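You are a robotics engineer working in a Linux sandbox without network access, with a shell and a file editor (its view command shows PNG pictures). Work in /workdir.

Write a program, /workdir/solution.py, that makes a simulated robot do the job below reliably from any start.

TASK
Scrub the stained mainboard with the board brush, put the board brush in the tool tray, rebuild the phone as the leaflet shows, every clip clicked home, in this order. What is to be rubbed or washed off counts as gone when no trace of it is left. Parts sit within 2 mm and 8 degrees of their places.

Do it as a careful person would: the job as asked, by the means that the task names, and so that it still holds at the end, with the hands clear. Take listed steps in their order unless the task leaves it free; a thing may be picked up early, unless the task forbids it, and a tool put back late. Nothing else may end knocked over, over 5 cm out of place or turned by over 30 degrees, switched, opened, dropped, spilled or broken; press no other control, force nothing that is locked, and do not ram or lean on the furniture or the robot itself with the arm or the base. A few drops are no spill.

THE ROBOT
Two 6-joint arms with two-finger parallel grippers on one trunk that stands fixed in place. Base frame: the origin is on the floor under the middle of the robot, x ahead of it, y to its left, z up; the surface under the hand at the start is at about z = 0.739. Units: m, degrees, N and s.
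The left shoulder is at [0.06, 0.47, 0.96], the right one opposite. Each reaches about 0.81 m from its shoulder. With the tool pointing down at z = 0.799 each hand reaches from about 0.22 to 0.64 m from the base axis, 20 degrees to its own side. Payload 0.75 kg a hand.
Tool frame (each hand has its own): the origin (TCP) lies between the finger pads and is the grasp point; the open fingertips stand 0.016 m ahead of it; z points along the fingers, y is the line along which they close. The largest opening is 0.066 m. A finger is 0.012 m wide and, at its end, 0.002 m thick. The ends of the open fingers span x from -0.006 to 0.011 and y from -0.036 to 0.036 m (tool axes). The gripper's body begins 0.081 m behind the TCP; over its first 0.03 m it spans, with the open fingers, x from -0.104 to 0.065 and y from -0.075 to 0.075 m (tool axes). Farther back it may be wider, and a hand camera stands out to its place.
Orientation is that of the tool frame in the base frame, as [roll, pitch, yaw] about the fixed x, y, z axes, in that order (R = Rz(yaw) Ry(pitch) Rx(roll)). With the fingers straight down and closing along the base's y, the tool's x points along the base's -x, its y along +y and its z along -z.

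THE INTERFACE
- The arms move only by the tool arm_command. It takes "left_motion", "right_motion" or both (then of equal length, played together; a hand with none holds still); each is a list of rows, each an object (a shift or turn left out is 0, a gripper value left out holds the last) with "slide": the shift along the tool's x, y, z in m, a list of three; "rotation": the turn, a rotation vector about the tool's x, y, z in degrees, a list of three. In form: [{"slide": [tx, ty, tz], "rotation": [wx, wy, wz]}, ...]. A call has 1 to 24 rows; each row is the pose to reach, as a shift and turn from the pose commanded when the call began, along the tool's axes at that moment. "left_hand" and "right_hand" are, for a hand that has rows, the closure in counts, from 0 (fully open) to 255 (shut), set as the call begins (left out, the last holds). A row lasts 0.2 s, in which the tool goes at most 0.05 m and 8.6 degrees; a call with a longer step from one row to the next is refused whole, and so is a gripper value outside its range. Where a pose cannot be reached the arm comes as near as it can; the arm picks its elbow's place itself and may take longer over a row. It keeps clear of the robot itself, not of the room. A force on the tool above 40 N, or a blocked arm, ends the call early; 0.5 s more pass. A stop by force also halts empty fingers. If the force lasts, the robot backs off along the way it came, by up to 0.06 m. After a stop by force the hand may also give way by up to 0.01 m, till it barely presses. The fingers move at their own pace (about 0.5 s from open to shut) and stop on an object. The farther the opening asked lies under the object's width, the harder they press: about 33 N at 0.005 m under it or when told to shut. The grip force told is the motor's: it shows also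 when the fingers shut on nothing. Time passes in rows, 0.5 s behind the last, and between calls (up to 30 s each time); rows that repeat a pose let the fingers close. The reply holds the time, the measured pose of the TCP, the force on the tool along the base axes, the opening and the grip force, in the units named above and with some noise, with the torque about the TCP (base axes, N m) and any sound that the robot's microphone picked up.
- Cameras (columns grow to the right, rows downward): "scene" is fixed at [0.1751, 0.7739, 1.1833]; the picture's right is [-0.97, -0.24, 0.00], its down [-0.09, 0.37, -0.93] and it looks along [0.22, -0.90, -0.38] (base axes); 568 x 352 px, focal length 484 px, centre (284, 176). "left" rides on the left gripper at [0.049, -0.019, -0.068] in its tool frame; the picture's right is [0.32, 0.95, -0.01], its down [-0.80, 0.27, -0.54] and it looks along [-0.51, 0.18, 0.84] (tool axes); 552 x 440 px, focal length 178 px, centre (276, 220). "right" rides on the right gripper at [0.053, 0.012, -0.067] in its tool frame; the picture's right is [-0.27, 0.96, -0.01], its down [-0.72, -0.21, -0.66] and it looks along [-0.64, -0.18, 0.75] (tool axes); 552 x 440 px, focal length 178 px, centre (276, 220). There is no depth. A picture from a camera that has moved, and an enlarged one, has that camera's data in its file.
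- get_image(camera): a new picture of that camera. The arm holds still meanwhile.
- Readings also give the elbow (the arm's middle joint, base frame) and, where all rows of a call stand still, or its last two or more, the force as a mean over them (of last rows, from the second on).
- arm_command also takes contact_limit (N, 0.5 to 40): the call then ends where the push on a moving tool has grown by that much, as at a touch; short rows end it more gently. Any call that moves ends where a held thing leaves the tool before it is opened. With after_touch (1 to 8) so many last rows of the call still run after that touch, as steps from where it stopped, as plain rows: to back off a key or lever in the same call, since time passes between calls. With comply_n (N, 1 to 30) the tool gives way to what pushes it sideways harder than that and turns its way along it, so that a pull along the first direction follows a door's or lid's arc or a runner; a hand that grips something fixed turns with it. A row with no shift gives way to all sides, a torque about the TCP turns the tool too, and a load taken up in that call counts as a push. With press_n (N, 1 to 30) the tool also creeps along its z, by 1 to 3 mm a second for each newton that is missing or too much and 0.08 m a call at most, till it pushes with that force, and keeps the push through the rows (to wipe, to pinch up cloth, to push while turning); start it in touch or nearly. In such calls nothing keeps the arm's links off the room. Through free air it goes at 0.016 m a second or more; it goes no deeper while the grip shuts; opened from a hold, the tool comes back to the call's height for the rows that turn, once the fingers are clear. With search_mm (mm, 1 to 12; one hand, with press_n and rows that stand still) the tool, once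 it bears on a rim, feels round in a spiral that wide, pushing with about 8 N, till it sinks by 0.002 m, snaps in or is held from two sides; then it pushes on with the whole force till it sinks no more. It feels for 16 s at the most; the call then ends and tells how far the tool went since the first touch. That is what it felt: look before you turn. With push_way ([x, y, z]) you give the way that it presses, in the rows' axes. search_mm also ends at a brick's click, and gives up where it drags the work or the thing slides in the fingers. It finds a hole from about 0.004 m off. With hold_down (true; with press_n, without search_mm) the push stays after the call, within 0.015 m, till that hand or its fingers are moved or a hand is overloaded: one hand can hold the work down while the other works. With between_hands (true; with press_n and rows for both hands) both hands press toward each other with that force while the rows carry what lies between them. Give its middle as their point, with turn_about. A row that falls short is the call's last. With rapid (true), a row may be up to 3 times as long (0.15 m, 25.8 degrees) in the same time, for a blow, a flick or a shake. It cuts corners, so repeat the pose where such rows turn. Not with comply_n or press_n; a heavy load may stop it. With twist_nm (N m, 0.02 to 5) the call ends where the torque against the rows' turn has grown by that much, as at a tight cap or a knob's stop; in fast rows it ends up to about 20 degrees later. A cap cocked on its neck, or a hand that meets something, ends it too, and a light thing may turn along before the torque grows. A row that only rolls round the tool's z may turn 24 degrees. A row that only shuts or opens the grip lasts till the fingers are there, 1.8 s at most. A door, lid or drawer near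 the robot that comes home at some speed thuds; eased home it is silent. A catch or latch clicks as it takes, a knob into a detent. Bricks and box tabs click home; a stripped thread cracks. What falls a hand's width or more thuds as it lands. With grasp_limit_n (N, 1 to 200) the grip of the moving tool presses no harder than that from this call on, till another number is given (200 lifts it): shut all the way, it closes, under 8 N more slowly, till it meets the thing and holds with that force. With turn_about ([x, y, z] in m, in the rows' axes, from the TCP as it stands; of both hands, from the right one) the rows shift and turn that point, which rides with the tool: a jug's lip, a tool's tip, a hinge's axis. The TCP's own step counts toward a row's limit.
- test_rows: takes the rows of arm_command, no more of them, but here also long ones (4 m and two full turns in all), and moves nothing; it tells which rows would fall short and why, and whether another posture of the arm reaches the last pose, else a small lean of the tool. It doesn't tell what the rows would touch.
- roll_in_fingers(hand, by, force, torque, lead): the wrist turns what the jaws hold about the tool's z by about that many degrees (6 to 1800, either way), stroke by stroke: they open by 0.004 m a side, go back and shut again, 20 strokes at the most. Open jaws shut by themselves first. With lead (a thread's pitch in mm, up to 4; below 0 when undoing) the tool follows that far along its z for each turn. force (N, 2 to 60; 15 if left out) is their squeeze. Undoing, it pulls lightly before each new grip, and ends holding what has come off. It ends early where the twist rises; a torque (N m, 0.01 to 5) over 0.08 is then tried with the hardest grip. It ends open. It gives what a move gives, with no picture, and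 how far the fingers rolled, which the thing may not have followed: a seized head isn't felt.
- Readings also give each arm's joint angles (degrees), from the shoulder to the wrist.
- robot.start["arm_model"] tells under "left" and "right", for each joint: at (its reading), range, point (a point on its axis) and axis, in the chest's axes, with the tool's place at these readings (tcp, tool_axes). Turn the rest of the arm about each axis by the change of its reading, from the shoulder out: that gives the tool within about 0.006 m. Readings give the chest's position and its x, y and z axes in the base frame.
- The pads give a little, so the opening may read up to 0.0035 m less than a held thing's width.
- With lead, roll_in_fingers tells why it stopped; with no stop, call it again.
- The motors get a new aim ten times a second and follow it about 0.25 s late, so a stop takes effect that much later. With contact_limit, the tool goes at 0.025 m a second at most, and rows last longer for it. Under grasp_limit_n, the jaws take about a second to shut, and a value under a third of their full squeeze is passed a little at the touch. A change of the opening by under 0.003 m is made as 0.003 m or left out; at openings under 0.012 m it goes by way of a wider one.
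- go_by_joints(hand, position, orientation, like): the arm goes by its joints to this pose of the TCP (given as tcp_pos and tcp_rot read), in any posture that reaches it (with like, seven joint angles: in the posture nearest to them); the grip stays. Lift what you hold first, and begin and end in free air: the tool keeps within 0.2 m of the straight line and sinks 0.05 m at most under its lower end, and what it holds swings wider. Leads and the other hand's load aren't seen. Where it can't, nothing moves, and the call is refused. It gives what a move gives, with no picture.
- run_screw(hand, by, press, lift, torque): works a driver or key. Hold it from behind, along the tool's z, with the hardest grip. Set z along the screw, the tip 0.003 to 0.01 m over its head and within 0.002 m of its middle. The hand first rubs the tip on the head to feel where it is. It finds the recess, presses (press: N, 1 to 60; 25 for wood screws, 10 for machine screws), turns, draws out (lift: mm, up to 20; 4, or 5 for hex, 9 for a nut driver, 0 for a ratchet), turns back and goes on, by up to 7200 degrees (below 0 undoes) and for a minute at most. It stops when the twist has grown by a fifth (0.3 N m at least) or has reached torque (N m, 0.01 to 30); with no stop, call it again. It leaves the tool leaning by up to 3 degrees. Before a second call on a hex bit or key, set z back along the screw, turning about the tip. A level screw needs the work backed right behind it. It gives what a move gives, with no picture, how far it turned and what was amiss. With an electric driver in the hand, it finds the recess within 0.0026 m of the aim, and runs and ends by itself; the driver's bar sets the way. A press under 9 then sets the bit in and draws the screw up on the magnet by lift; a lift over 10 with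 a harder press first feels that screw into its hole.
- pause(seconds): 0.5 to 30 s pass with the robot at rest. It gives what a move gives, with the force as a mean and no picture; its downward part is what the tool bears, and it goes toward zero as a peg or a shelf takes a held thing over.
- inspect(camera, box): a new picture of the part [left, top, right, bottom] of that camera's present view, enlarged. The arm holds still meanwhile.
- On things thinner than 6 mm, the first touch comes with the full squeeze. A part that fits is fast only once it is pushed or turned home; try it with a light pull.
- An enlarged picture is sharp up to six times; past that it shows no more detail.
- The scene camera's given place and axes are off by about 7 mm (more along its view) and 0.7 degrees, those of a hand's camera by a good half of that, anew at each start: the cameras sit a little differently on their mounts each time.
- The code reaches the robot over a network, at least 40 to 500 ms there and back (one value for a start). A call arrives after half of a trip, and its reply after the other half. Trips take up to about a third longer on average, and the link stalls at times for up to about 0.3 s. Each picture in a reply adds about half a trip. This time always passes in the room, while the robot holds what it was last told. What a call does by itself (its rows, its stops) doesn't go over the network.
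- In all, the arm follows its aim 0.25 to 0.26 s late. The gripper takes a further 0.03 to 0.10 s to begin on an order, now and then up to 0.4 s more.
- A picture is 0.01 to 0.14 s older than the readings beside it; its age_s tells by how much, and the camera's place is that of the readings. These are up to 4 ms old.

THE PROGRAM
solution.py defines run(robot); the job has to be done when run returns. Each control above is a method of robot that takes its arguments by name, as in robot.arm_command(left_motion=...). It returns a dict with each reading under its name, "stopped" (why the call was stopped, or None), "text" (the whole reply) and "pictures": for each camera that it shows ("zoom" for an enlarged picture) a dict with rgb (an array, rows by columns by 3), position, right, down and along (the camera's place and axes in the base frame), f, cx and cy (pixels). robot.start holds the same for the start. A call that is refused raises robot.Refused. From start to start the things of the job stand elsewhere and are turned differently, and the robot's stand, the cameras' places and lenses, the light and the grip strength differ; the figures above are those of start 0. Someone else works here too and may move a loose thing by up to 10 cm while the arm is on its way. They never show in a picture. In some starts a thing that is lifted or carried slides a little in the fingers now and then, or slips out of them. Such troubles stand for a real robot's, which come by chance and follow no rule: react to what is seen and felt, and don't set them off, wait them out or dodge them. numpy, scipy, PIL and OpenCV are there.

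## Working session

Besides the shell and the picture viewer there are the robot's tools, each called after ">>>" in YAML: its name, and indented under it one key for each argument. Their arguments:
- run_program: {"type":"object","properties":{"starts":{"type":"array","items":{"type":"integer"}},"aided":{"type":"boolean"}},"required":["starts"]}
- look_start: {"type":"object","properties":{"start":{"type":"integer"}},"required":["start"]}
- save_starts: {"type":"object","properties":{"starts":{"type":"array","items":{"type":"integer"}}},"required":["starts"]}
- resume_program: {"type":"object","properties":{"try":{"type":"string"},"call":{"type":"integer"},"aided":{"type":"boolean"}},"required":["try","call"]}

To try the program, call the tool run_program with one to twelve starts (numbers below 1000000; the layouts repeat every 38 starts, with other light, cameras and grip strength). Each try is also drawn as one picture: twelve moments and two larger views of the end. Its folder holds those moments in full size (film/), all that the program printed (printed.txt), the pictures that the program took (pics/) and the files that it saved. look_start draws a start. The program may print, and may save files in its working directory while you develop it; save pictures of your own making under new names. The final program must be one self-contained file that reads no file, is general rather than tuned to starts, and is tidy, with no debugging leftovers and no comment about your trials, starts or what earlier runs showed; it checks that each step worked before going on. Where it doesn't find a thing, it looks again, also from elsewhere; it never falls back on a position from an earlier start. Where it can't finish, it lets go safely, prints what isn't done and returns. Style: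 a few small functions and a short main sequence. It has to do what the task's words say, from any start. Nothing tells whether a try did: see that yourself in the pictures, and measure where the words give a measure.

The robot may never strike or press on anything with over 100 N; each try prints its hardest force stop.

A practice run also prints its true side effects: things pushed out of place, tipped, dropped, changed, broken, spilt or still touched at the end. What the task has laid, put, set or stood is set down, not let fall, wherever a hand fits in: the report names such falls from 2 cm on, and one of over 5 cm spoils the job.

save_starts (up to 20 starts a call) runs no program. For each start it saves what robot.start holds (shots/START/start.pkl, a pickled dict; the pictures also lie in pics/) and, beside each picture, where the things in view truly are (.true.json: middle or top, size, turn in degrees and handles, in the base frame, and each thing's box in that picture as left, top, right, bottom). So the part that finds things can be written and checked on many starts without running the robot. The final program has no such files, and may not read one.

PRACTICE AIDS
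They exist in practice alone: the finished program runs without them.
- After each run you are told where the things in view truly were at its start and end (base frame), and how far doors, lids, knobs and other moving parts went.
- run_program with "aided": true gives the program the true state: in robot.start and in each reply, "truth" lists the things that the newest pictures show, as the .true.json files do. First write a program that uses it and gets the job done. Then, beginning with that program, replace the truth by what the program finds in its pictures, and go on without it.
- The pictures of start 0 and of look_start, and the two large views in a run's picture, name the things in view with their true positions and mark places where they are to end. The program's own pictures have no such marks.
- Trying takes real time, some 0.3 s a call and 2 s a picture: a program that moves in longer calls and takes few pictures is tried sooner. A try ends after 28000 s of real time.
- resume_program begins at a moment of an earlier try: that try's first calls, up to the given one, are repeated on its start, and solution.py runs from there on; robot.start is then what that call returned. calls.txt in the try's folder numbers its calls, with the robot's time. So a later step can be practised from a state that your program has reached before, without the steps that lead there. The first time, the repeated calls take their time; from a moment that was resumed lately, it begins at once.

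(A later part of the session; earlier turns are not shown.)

```bash
cd /workdir && ls && cat sm.sh && W=140 ./sm.sh 041 "TROUBLE\|FAILED\|END\|TW\|DROPPED\|HOLDS\|Traceback\|Error"
```

```text
a3.py
a4.py
a5.py
b1.py
b10.py
b2.py
b3.py
b4.py
b5.py
b6.py
b7.py
b8.py
b9.py
ba.py
d36.py
ed.py
f1.py
f2.py
f3.py
f4.py
geo.py
kin.py
lg.py
lib0.py
lib1.py
lt.sh
m1.py
m2.py
mf.py
mk.sh
mont.py
names.py
off.py
parts0.py
pg.py
pics
rs.sh
runs
sh.sh
shots
sm.sh
solution.py
src
src_ctx10
src_ctx11
src_ctx4
src_ctx7
src_ctx8
src_ctx9
st.py
start0
t1.py
t10.py
t11.py
t12.py
t13.py
t14.py
t15.py
t16.py
t17.py
t18.py
t19.py
t2.py
t20.py
t21.py
t22.py
t23.py
t24.py
t3.py
t30.py
t31.py
t32.py
t33.py
t34.py
t35.py
t36.py
t4.py
t5.py
t6.py
t7.py
t8.py
t9.py
truth.py
v
x1.py
x10.py
x11.py
x12.py
x13.py
x2.py
x3.py
x4.py
x5.py
x6.py
x7.py
x8.py
x9.py
x_common.py
x_hand.py
#!/bin/bash
# sm.sh RUNprefix [pattern]: short summary
for d in /workdir/runs/$1*; do echo "== ${d##*/}"; grep -h "${2:-CHECKP\|TROUBLE\|MISFIT\|OFFSET\|height\|Error\|Lost\|pop}" $d/log.txt | sed 's/  */ /g; s/CHECKPOINT/CK/; s/\[ /[/g; s/ \]/]/g; s/\. / /g; s/ camera//; s/stained //' | cut -c1-${W:-130}; done
== 041_start1051
[213 289s] HOLDS board brush tilt 0
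[218 298s] DROPPED board brush [-24 68.] [-53 -176.5 -20 23.] tilt 0 h 16
[248 348s] HOLDS board brush tilt 1
[253 357s] DROPPED board brush [16 85.] [-76.1 -139.6 -22 40.] tilt 90 h 17
[631 981s] TROUBLE stopped in row 3 (left hand): the held thing left the tool; the commanded pose is now the measured one
[752 1183s] TROUBLE stopped in row 3 (left hand): the held thing left the tool; the commanded pose is now the measured one
[833 1316s] TROUBLE stopped in row 3 (left hand): the held thing left the tool; the commanded pose is now the measured one
 if getattr(c, 'time', 0) > getattr(c, 'cap', 4600): raise KeyError('TIME CAP')
KeyError: 'TIME CAP'
== 041_start1053
[212 241s] HOLDS board brush tilt 0
[217 249s] DROPPED board brush [53 74.] [-125.5 -137.5 -20 2.] tilt 0 h 16
[249 293s] HOLDS board brush tilt 0
[254 301s] DROPPED board brush [54 72.] [-123.6 -136.3 -20 1.] tilt 0 h 16
[285 344s] HOLDS board brush tilt 0
[290 352s] DROPPED board brush [41 57.] [-107.5 -124.8 -22 8.] tilt 90 h 17
[349 445s] HOLDS bezel tilt 0
[354 454s] DROPPED bezel [-3 1.] [56.3 22 3 -175.] tilt 7 h 7
[408 521s] TROUBLE the fingers missed the bezel
[470 595s] TROUBLE the fingers missed the bezel
[526 664s] HOLDS bezel tilt 5
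[531 672s] DROPPED bezel [4 8.] [47.6 21.8 29 -173.] tilt 22 h 15
[576 753s] TROUBLE the bezel is not where it was
[628 828s] TROUBLE the fingers missed the bezel
[655 869s] TROUBLE the bezel is not where it was
[679 906s] TROUBLE the bezel is not where it was
[703 943s] TROUBLE the bezel is not where it was
[737 991s] TROUBLE the bezel is not where it was
[737 991s] FAILED bezel the camera bezel is not where it was
[792 1071s] HOLDS earpiece tilt 0
[797 1078s] DROPPED earpiece [-1 19.] [-35.7 11.7 12 -176.] tilt 14 h 5
[882 1191s] HOLDS earpiece tilt 0
[887 1200s] DROPPED earpiece [-51 -14.] [37 -88.1 -6 -124.] tilt 90 h 8
 if getattr(c, 'time', 0) > getattr(c, 'cap', 4600): raise KeyError('TIME CAP')
KeyError: 'TIME CAP'
== 041_start1056
[211 329s] HOLDS selfie tilt 10
[216 339s] DROPPED selfie [-0 3.] [-121.9 17.7 -20 -171.] tilt 180 h 5
[388 675s] HOLDS selfie tilt 0
[393 685s] DROPPED selfie [1 1.] [-67.7 6.9 5 -82.] tilt 0 h 4
[457 797s] TROUBLE the fingers missed the selfie
[504 891s] TROUBLE the selfie is not where it was
[607 1125s] FAILED selfie no survey
[663 1234s] HOLDS fingerprint sensor tilt 1
[668 1243s] DROPPED fingerprint sensor [-0 -8.] [-50.5 -11.8 3 -11.] tilt 0 h 2
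[708 1312s] TROUBLE the fingers missed the fingerprint sensor
[750 1380s] HOLDS fingerprint sensor tilt 0
[755 1389s] DROPPED fingerprint sensor [-2 1.] [-40.4 -1.8 3 15.] tilt 0 h 2
[788 1446s] HOLDS fingerprint sensor tilt 0
[793 1455s] DROPPED fingerprint sensor [-9 -5.] [-36 -9.9 3 5.] tilt 180 h 2
 if getattr(c, 'time', 0) > getattr(c, 'cap', 4600): raise KeyError('TIME CAP')
KeyError: 'TIME CAP'
== 041_start1058
[212 271s] HOLDS link ribbon tilt 0
[213 277s] TROUBLE stopped in row 15 (right hand): the held thing left the tool; the commanded pose is now the measured one
[218 280s] DROPPED link ribbon [-24 -126.] [132.9 43.8 -20 23.] tilt 0 h 1
[246 320s] TROUBLE no arm can carry the link ribbon to its place
[293 393s] HOLDS link ribbon tilt 0
[298 401s] DROPPED link ribbon [-6 2.] [114.6 24 -20 38.] tilt 25 h 26
[383 522s] HOLDS link ribbon tilt 0
[388 530s] DROPPED link ribbon [2 3.] [77.1 -79.9 13 14.] tilt 28 h 29
[436 605s] HOLDS loudspeaker tilt 0
[441 614s] DROPPED loudspeaker [-23 123.] [-99.7 -229.8 -7 -104.] tilt 0 h 4
[472 665s] HOLDS loudspeaker tilt 0
[477 673s] DROPPED loudspeaker [-22 163.] [-99.7 -229.8 -7 -104.] tilt 0 h 4
[515 730s] HOLDS loudspeaker tilt 0
[520 739s] DROPPED loudspeaker [-49 258.] [-99.7 -229.8 -7 -104.] tilt 0 h 4
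[566 815s] HOLDS selfie tilt 0
[571 822s] DROPPED selfie [-2 31.] [-208.6 -142.1 -7 64.] tilt 0 h 4
[605 870s] HOLDS selfie tilt 0
[610 879s] DROPPED selfie [3 104.] [-208.6 -142.1 -7 64.] tilt 0 h 4
[645 928s] HOLDS selfie tilt 0
[650 935s] DROPPED selfie [-7 145.] [-208.6 -142.1 -7 64.] tilt 0 h 4
[699 1009s] TROUBLE stopped in row 4 (left hand): the held thing left the tool; the commanded pose is now the measured one
[726 1057s] TROUBLE no arm can carry the fingerprint sensor to its place
[742 1092s] TROUBLE no arm can carry the fingerprint sensor to its place
[796 1180s] TROUBLE the fingerprint sensor is not where it was
[829 1240s] TROUBLE the fingerprint sensor is not where it was
[864 1303s] TROUBLE the fingerprint sensor is not where it was
[864 1303s] FAILED fingerprint sensor the fingerprint sensor is not where it was
[915 1379s] TROUBLE the fingers missed the coin motor
 if getattr(c, 'time', 0) > getattr(c, 'cap', 4600): raise KeyError('TIME CAP')
KeyError: 'TIME CAP'
== 041_start1063
[99 136s] Traceback (most recent call last):
== 041_start118
[283 369s] END mainboard [-29.1 0.6 3 -0.] tilt 0
[463 629s] END board shield [-42.7 -0.3 7 -1.] tilt 0
[573 792s] END fingerprint sensor [-36.4 -0 8 62.] tilt 0
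[613 855s] TROUBLE the back cover is not where it was
[674 932s] TROUBLE the fingers missed the back cover
[729 1011s] TROUBLE stopped in row 10 (right hand): the held thing left the tool; the commanded pose is now the measured one
[764 1059s] TROUBLE the back cover is not where it was
[828 1143s] TROUBLE the back cover left the tool
[866 1197s] TROUBLE the back cover is not where it was
[866 1197s] FAILED back cover the back cover is not where it was
[869 1202s] END back cover [42.5 -186.1 -20 34.] tilt 9
[1055 1489s] TROUBLE the bezel is not at its seat
 if getattr(c, 'time', 0) > getattr(c, 'cap', 4600): raise KeyError('TIME CAP')
KeyError: 'TIME CAP'
== 041_start119
[215 288s] TROUBLE the mainboard left the tool
[274 376s] TROUBLE the fingers missed the mainboard
[422 587s] END mainboard [-29.7 0.4 3 0.] tilt 0
[470 668s] TROUBLE stopped in row 7 (right hand): the held thing left the tool; the commanded pose is now the measured one
[599 850s] END board shield [-42.4 -0.1 6 -2.] tilt 0
[732 1043s] END fingerprint sensor [-35.4 0.2 8 103.] tilt 0
[795 1136s] TROUBLE stopped in row 4 (right hand): the held thing left the tool; the commanded pose is now the measured one
[988 1425s] TROUBLE the back cover is not at its seat
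 if getattr(c, 'time', 0) > getattr(c, 'cap', 4600): raise KeyError('TIME CAP')
KeyError: 'TIME CAP'
== 041_start128
[316 516s] END mainboard [-29.1 0 3 0.] tilt 0
[434 721s] END board shield [-41.8 -0.5 6 -1.] tilt 0
[480 805s] TROUBLE stopped in row 4 (left hand): the held thing left the tool; the commanded pose is now the measured one
[579 978s] END fingerprint sensor [-35.4 -0.2 8 69.] tilt 0
[640 1083s] TROUBLE the fingers missed the back cover
[678 1141s] TROUBLE the back cover is not where it was
[739 1235s] TROUBLE the fingers missed the back cover
[790 1312s] TROUBLE the fingers missed the back cover
[872 1449s] TROUBLE the back cover is not where it was
 if getattr(c, 'time', 0) > getattr(c, 'cap', 4600): raise KeyError('TIME CAP')
KeyError: 'TIME CAP'
== 041_start129
[280 305s] END mainboard [-29.1 0.3 3 -0.] tilt 0
[444 519s] END board shield [-42.5 0.4 7 -1.] tilt 0
[545 652s] END fingerprint sensor [-36.7 -0.7 8 39.] tilt 0
[745 905s] END back cover [0 0 8 1.] tilt 0
[888 1092s] END bezel [-56.1 21.9 10 3.] tilt 0
[915 1132s] TW shut 17.8 19.0 [-55.2 22 10 2.] tilt 0 h 3 4
[918 1133s] TW 5 4.8 17.8 [-55.2 22 10 4.] tilt 0 h 3 -116.0 4
[921 1136s] TW 10 9.9 18.1 [-55.2 22 10 4.] tilt 0 h 3 -116.0 4
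[926 1141s] TW 18 18.2 0.0 [-55.2 22 10 3.] tilt 0 h 3 -116.0 4
[929 1145s] TW 0 0.1 0.0 [-55.2 22 10 3.] tilt 0 h 3 -116.0 4
== 041_start131
[286 375s] END mainboard [-29.6 0.4 3 0.] tilt 0
[462 636s] END board shield [-41.8 0 6 0.] tilt 0
[580 810s] END fingerprint sensor [-36.7 0 8 31.] tilt 0
[727 1033s] TROUBLE the back cover is not where it was
[793 1136s] TROUBLE stopped in row 17 (left hand): the held thing left the tool; the commanded pose is now the measured one
[891 1278s] END back cover [0 0 8 0.] tilt 0
 if getattr(c, 'time', 0) > getattr(c, 'cap', 4600): raise KeyError('TIME CAP')
KeyError: 'TIME CAP'
== 041_start135
[279 377s] END mainboard [-29.4 -0.1 3 -0.] tilt 0
[634 934s] END board shield [-42.6 -0.4 6 -8.] tilt 0
[687 1012s] TROUBLE the fingers missed the fingerprint sensor
[927 1369s] END fingerprint sensor [-36.3 -0.7 8 97.] tilt 0
[969 1436s] TROUBLE the back cover is not where it was
 if getattr(c, 'time', 0) > getattr(c, 'cap', 4600): raise KeyError('TIME CAP')
KeyError: 'TIME CAP'
== 041_start150
[253 269s] END mainboard [-28.9 -0.5 3 -0.] tilt 0
[407 468s] END board shield [-42.4 0 7 -2.] tilt 0
[511 595s] END fingerprint sensor [-35.2 -0.1 8 17.] tilt 0
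[827 975s] TROUBLE stopped in row 18 (right hand): the held thing left the tool; the commanded pose is now the measured one
[882 1031s] TROUBLE the back cover left the tool
[941 1090s] TROUBLE the back cover left the tool
[999 1149s] TROUBLE the back cover left the tool
[1109 1277s] END back cover [0 0 8 -1.] tilt 0
[1282 1484s] END bezel [-56.6 22.1 10 178.] tilt 0
```

```bash
cd /workdir; wc -l src/*
```

```text
   128 src/a_math.py
   236 src/b_shapes.py
   433 src/c_vision.py
    72 src/d_parts.py
   307 src/e_arm.py
   187 src/f_plan.py
   258 src/g_hand.py
   250 src/h_bench.py
   195 src/i_job.py
   173 src/z_debug.py
  2239 total
```

```bash
cd /workdir && cp -r src src_ctx12 && cat src/d_parts.py src/g_hand.py
```

```text
class Item(Thing):
    """A thing to be carried.

    grips: middle, direction and width of the places to pinch it, and what speaks against each;
    waist: at what height it is pinched; depth: how far under that the fingertips reach;
    sides: shapes of their own for a thing that looks quite different once it has rolled over.
    """

    def __init__(self, name, fold, grips, waist, depth):
        super().__init__(name, Shape(PRISMS[name]), fold)
        self.grips, self.waist, self.depth = grips, waist, depth
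        self.small, self.thin = self.shape.radius < 12, self.shape.face < 2.5
        self.sides, self.roll = {0: self.shape}, 0
        self.clutter, self.misses, self.stops_made = None, [], 0
        self.loose = name in ("wide camera", "main camera")


class Part(Item):
    """A part of the phone, with its place in the frame.

    button: the point of it that is pressed; span: how far apart the fingertips stand there, along its x and y.
    """

    def __init__(self, name, seat, *description, button, span=(0, 0), clip=True):
        super().__init__(name, *description)
        self.seats = [pose(seat, 360 * k / self.fold * Z) for k in range(self.fold)]
        self.button, self.span, self.clip = button, span, clip
        self.laid, self.stuck, self.clicks_before = False, False, None

    def nearest_seat(self, T):
        return max(self.seats, key=lambda seat: seat[:, 0] @ T[:, 0])


def across(length, width):
    return [(0, 0, 0, width, 0), (0, 0, 90, length, 0)]


def square(width):
    return across(width, width) + [(0, 0, yaw, 1.4 * width, 3) for yaw in (45, 135)]


def around(diameter):
    return [(0, 0, yaw, diameter, 0) for yaw in range(0, 180, 15)]


HEAD_GRIP, HANDLE_GRIPS = [(75, 0, 0, 10.2, 0)], [(x, 0, 0, 12, abs(x + 15) / 60) for x in (-55, -15, 10, 45)]


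def phone_parts():
    """The parts in the order of the leaflet."""
    return [
        Part("selfie camera", (-67, 6.5, FLOOR), 4, square(7.85), 2.1, 1.1, button=4.2 * Z),
        Part("coin motor", (-67, -24, FLOOR), 24, around(9.8), 2.5, 1.2, button=3.1 * Z, clip=False),
        Part("earpiece", (-67, -8, FLOOR), 2, across(7.4, 13.8), 2.5, 1.2, button=3 * Z, clip=False),
        Part("wide camera", (-48, 22, FLOOR), 4, square(10.75), 3.2, 1.5, button=5.8 * Z),
        Part("main camera", (-63.5, 22, FLOOR), 4, square(12.7), 3.2, 1.5, button=5.9 * Z),
        Part("stained mainboard", (-29.65, 0, FLOOR), 1, [(-12.85, -7, 90, 33, 0), (-20, -9.45, 0, 45.5, 4)], 1.5, 3,
             button=(-13, -4, 2.75), span=(18, 16), clip=False),
        Part("loudspeaker", (62.7, 18.4, FLOOR), 2, across(20, 26.6), 2.8, 1.5, button=3.8 * Z, span=(10, 12)),
        Part("charging board", (62.8, -14.3, FLOOR), 1, across(19.85, 34.85), 1.3, 1.1,
             button=(0, -2, 2.3), span=(10, 9), clip=False),
        Part("flat battery", (13.25, 4.1, FLOOR), 1, [(x, 0, 0, 55.2, (x / 20) ** 2) for x in (0, -14, 14, -28, 28)], 3, 1.6,
             button=4.4 * Z, span=(40, 40), clip=False),
        Part("link ribbon", (25.8, -28.3, FLOOR + 2.8), 2, [(0, 0, 0, 6, 0)], 0.9, 1.4, button=1.8 * Z),
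        Part("board shield", (-42.3, 0, FLOOR + 3.8), 1, [(0, -5, 90, 32.4, 0), (-7, -8.45, 0, 42.8, 4)], 0.5, 1.1,
             button=(0.5, -2, 0.6), span=(16, 16)),
        Part("fingerprint sensor", (-36, 0, FLOOR + 4.7), 24, around(11.6), 1.1, 0.9, button=1.6 * Z),
        Part("back cover", (0, 0, 8.3), 1, [(-53, -10, 0, 49.4, 0), (-58.6, 0, 90, 33.4, 0.5)], 1.1, 2.9,
             button=1.5 * Z, span=(30, 30)),
        Part("camera bezel", (-55.6, 21.9, 10.4), 2, across(33.9, 19), 1.1, 1, button=1.2 * Z, span=(30.4, 15.4))]


# ---------------------------------------------------------------- handling

JIG_PLAY = [.5, .5, 0, 0, 0, .4]    # how far a touch may shift and turn the frame in the jig


def travel(arm, T, **options):
    """Bring the tool to a pose over the things on the table."""
    start, end = aloft(arm, arm.tool), aloft(arm, T)
    path = route(arm, start, end)
    if path:
        return arm.go(start, *path, T, pace=16 if arm.load else 30, **options)
    if arm.load:
        raise Trouble(f"the wrist cannot turn the {arm.load.name} that far")
    arm.go(in_reach(arm, aloft(arm, start, 130)))
    arm.swing(in_reach(arm, aloft(arm, end, 130)))
    arm.go(end, T, **options)


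def overlook(arm, point, distance, turn=0, least_lean=0):
    """A tool pose that points at the point from this high over it, leaning as little as the arm's reach allows."""
    yaw = heading(point - SHOULDER[arm.side])
    options = np.array([hand_pose(point, yaw, lean) @ spin(turn * Z) @ pose([-8, 0, -distance / np.cos(np.radians(lean))])
                        for lean in range(least_lean, 55, 5)])
    return in_reach(arm, options[np.argmin(strain(arm, options) + np.arange(len(options)) / 4)], 30)


def viewpoint(arm, T, point, side):
    """A tool pose turned like T, from which the camera sees the point past the fingers, so many degrees to one side."""
    T = aloft(arm, T)
    eye, ray = (T @ arm.mount)[:3, 3], T[:3, :3] @ np.tan(np.radians([-12, side, 45]))
    return in_reach(arm, pose(point - eye - ray * (point - eye)[2] / ray[2]) @ T, 30)


def look(arm, thing, **options):
    arm.snap(thing.middle, 2 * thing.shape.radius + 16 + 2 * options.get("within", 0))
    return arm.see(thing, **options)


def follow(arm, thing):
    """Look at a thing again, trusting this view most for where it lies across."""
    arm.belief.loosen(thing.slot, [.4, .4, .1, 0, 0, .2])
    if not look(arm, thing, least=0.25):
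        raise Trouble(f"the {thing.name} is not where it was")


def examine(arm, thing, T, hiding=(), spare=0):
    """Measure where a thing is from two sides, with the hand turned as in T. So many of the views may fail."""
    for side, within in ((-20, 12), (20, 5)):
        travel(arm, viewpoint(arm, T, apply(T, TIP), side), opening=None if arm.load else 66)
        if thing.shape.radius > 60:
            arm.snap(apply(T, TIP), 100)
        spare -= not look(arm, thing, within=within, hiding=hiding)
        if spare < 0:
            raise Trouble(f"the {thing.name} is not where it was")


def tied(T, thing):
    """A function that gives the pose T, shifted and turned about the vertical as the thing has been since."""
    then = thing.pose
    return lambda: pose(thing.pose[:3, 3], heading((thing.pose @ inv(then))[:, 0]) * Z) @ pose(-then[:3, 3]) @ T


def feel_ground(arm, item):
    """Set the open fingers down on either side of an item, and so learn how high it lies."""
    floor = ground(item, arm.belief.table)
    arm.rise(floor + 0.5 - arm.lowest, pace=4)
    arm.push(5, arm.tool)
    DEBUG.say("FEEL", item.name, "%.2f" % (arm.lowest - floor), "lean %.0f" % hand_angles(arm.tool)[1], arm.side, arm.force)
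    if (-3 if floor < arm.belief.table + JIG else -1.2) < arm.lowest - floor < 3:
        arm.belief.feel(arm, item, arm.lowest - floor)
    arm.push(0.5, arm.tool)


def reach_round(item, carry):
    """Bring the open fingers round an item. Gives the pose in the tool's axes that it will have once they shut."""
    arm, grasp, pads = carry.arm, tied(carry.start, item), fingertips(carry.width)
    examine(arm, item, grasp())
    item.misses.append(inv(item.pose) @ grasp())
    raised_up, in_phone = on_posts(item, arm.belief.table), item.foot > arm.belief.table + JIG + 1.5
    above = 3 + apply(item.pose, item.shape.hull)[:, 2].max() - lowest(grasp())
    arm.go(aloft(arm, grasp()), raised(grasp(), above + 2), opening=carry.width + 8 + 5 * raised_up - 3 * in_phone)
    follow(arm, item)
    arm.steer(raised(grasp(), above), pads, 1, 2, 15, turn=0.6 if item.thin else 2.5)
    item.loose = True
    if (isinstance(item, Part) and abs(wrap(tilt(item.pose), 180)) < 150 / max(15, item.shape.radius)
            and (item.thin or not in_phone) and not (raised_up and item.shape.radius > 40)):
        feel_ground(arm, item)
    free = lowest(grasp()) > ground(item, arm.belief.table) + 0.6 or abs(arm.lowest - lowest(grasp())) > 1.5
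    if free:
        arm.rise(lowest(grasp()) - arm.lowest, pace=4)
    follow(arm, item)
    if free:
        arm.steer(grasp(), pads * [0.3, 0.5, 1], 0.7 if item.small else 1.3, 0.4 - 0.18 * item.thin + item.roughness[2], 20)
    DEBUG.say("before", as_vector(inv(grasp()) @ arm.tool), "low %.2f" % (arm.lowest - item.foot), arm.force)
    return nudge(as_vector(inv(arm.tool) @ grasp()) * [1, 0, 1, 0, 1, 0]) @ inv(grasp()) @ item.pose


def pick(item, carry):
    """Pinch an item as planned, and lift it. Tells whether the fingers have it squarely."""
    arm, held = carry.arm, reach_round(item, carry)
    height = arm.tip[2]
    arm.grip(0, 6, force=3 * (arm.lowest < ground(item, arm.belief.table) + 0.5), grasp_limit_n=15)
    DEBUG.say("SHUT %s %.1f of %.1f" % (item.name, arm.opening, carry.width))
    squarely = abs(arm.opening + 0.7 - carry.width) < (1.5 if item.small else 3.5)
    if arm.opening < 0.5 * min(carry.width, 12) or not squarely and item.foot > arm.belief.table + POST - 4:
        raise Trouble(f"the fingers missed the {item.name}")
    arm.belief.put(item, held, item.roughness + [.5, .5, .2, 1, 1, 1.5], arm)
    arm.load = item
    look(arm, item)
    arm.rise(20)
    DEBUG.say("rose %.1f" % (arm.tip[2] - height))
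    if arm.tip[2] < height + 14.5:
        arm.rise(height - arm.tip[2], pace=4)
        let_go(arm, item.place, np.full(6, 3))
        raise Trouble(f"the {item.name} does not come away freely")
    item.misses.clear()
    return squarely


def check_load(arm):
    """Measure how the load sits in the fingers, where it may have slid."""
    item, before, slide = arm.load, arm.load.pose, np.array([3, 3, 3, 12, 12, 4])
    arm.snap(item.middle, 2 * item.shape.radius + 22)
    (T, _, S), view = arm.belief.expect(arm, item), arm.sight()[0]
    still = fit(view, item.shape, T, S + np.diag(0.04 * slide) ** 2)[0]
    slid = max(fit(view, item.shape, T, S + np.diag(slide) ** 2, hint)[0] for hint in arm.hints(item, 9))
    DEBUG.say("  load %.2f %.2f" % (still, slid))
    for share in (1,) if slid > max(0.4, still + 0.12) else (0.04, 0.2, 1):
        arm.belief.loosen(item.slot, share * slide)
        if arm.see(item, 0.18, within=9 * (share == 1)):
            break
    else:
        raise Trouble(f"the {item.name} is not to be seen in the fingers")
    if tilt(inv(before) @ item.pose) > 22:
        raise Trouble(f"the {item.name} has swung round in the fingers")


def let_go(arm, T, doubt):
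    """Open the fingers a little, expect their load at T, and draw them away: sideways first, if one is under it."""
    item, arm.load = arm.load, None
    arm.belief.put(item, T, doubt)
    arm.grip(arm.opening + 4.5 + 5 * item.roughness[1])
    if abs(hand_angles(arm.tool)[2]) > 30:
        arm.go(pose(-25 * unit(arm.tool[:3, 2] * [1, 1, 0]) + 3 * Z) @ arm.tool, pace=4)
    arm.rise(15)


def set_down(arm, T, floor):
    """Bring the load to the tool pose T, or as near as keeps it and the fingers just off the floor, and let it go."""
    item = arm.load
    lowest = apply(T, np.r_[apply(item.pose, item.shape.hull), BLADE_END])[:, 2].min()
    T = raised(T, max(0, floor + 0.5 - lowest))
    travel(arm, raised(T, 8))
    arm.steer(raised(T, 6), [TIP], 3, 2, 5)
    arm.rise(apply(T, TIP)[2] - arm.tip[2], pace=3)
    let_go(arm, raised(item.place, floor - item.foot), [2, 2, 1, 3, 3, 3])


def rub(arm, spot, width):
    """Stroke the held brush to and fro along the x of the pose spot, working across this width."""
    held = inv(arm.load.pose @ BRISTLES)
    T = spot @ pose(-width / 2 * Y) @ held
    travel(arm, raised(T, 10), opening=0, grasp_limit_n=200)
    arm.steer(raised(T, 6), [TIP], 1.5, 2, 6)
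    arm.rise(-9, pace=3)
    arm.push(3, arm.tool)
    spot = raised(spot, arm.tip[2] - apply(T, TIP)[2])
    floor = arm.tip[2] - 3
    strokes = [spot @ pose([9 * (-1) ** k, y, 0]) @ held
               for k, y in enumerate(np.arange(-width / 2 - 2, width / 2 + 4, 0.5).clip(-width / 2, width / 2 + 1))]
    for k in range(0, len(strokes), 7):
        arm.go(*strokes[k:k + 7], pace=7, force=3)
        DEBUG.say("  rub", apply(inv(spot) @ arm.load.place, BRISTLES[:3, 3]), arm.force, arm.opening)
        if arm.tip[2] < floor or arm.opening < 5:
            raise Trouble(f"the {arm.load.name} gives way in the fingers")
    arm.rise(12, pace=4)
    check_load(arm)


def lay_in(arm, phone, seat):
    """Hold the load just over its seat in the phone and let it go."""
    part, corners = arm.load, arm.load.shape.corners()
    gap, play = 1.5, 0.7 if part.thin and part.clip else 0.5

    def over(gap):
        T = seat @ inv(part.pose)
        points = np.vstack([apply(T, Fingers(arm.opening + wider).outline()) for wider in (0, 2.5, 4.5)]
                           + [apply(seat, part.shape.hull)])
        return phone.pose @ raised(T, gap + max(1.8, -phone.shape.clearance(points, 1)))

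    def check():
        arm.snap((phone.pose @ seat)[:3, 3], 120)
        check_load(arm)
        arm.belief.loosen(phone.slot, [.2, .2, 0, 0, 0, .15])
        arm.see(phone, hiding=[part])

    arm.belief.loosen(phone.slot, JIG_PLAY)
    examine(arm, phone, over(20), [part], spare=1)
    arm.go(over(15), over(6))
    check()
    for _ in range(3):
        if not arm.steer(over(gap), apply(part.pose, corners), 0.6 * play, 0.9, 25):
            gap += 0.6
        check()
        DEBUG.say("hover", as_vector(inv(phone.pose @ seat) @ part.place), arm.force)
        if abs(apply(part.place, corners) - apply(phone.pose @ seat, corners))[:, :2].max() < play:
            break
    let_go(arm, phone.pose @ raised(seat, 1.4), [.7, .7, 1.5, 3, 3, 2])


def misfit(arm, phone, part):
    """Look at a part in the phone from three sides. Gives the motion from its seat to where it lies, if it is seen."""
    shape, seat, sights = part.shape, part.nearest_seat(inv(phone.pose) @ part.pose), []
    arm.belief.loosen(phone.slot, JIG_PLAY)
    for turn in np.array([100, 0, -100]) * np.copysign(1, arm.q[5] * MIRROR[arm.side][5]):
        T = overlook(arm, part.middle, 30 + shape.radius / 2, turn)
        travel(arm, viewpoint(arm, T, part.middle, 20), opening=66)
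        arm.snap(part.middle, 2 * shape.radius + 24)
        seen = look(arm, phone, within=4, hiding=[part])
        sights.append((arm.sight()[0], inv(phone.seen) if seen else inv(phone.pose) @ arm.eye))
    view, eye = sights[0]
    survey = Survey(view, inv(eye) @ raised(seat, shape.face + 1), shape.radius + 5 * shape.step + 5, shape.step)
    starts = seat, inv(phone.pose) @ part.pose, eye @ survey.find(shape, range(-24, 25, 3))[0][1]
    doubt = 1.2, 1.2, .6, 40 / shape.radius, 40 / shape.radius, 3
    quality, T = max((triangulate(shape, sights, start, 0.5, doubt) for start in starts), key=first)
    DEBUG.misfit(arm, part, seat, sights, quality, T, off_colour(shape, sights, T))
    if quality < 0.33:
        return None
    arm.belief.put(part, phone.pose @ T, np.ones(6))
    return as_vector(inv(seat) @ T) * [1, 1, 1, 1, 1, part.fold < 24]


def touch(arm, T, opening):
    """Set the fingertips down lightly at the pose T. Gives how far over it they come to rest."""
    travel(arm, raised(T, 10), opening=opening)
    for allowed in (1, 1.1, 1.2, 1.4, 1.7, np.inf):
        arm.steer(raised(T, 5), fingertips(opening, 0), 0.6, 1, 15)
        arm.rise(apply(T, TIP)[2] - arm.tip[2] - 0.5, pace=3)
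        if norm((arm.tip - apply(T, TIP))[:2]) < allowed + opening / 10:
            break
        arm.rise(5)
    arm.push(2.5, arm.tool)
    return arm.lowest - lowest(T)


def press(arm, limit):
    """Bear down harder and harder, up to a force or a step past a click, or till the fingertips slide off."""
    T, clicks, out = arm.tool, arm.clicks, []
    for force in range(7, limit + 10, 5):
        clicked = arm.clicks > clicks
        arm.push(force, T)
        out.append("%d:%.1f/%d%s" % (force, (arm.tip - apply(T, TIP))[2], arm.force[2], "C" * (arm.clicks - clicks)))
        if clicked or arm.force[2] > limit or norm(arm.tip - apply(T, TIP)) > 3.5:
            break
    DEBUG.say("press", np.round(hand_angles(T)), (arm.tip - apply(T, TIP)) @ spin(hand_angles(T)[0] * Z)[:3, :3], *out)
    arm.push(0, T)
```

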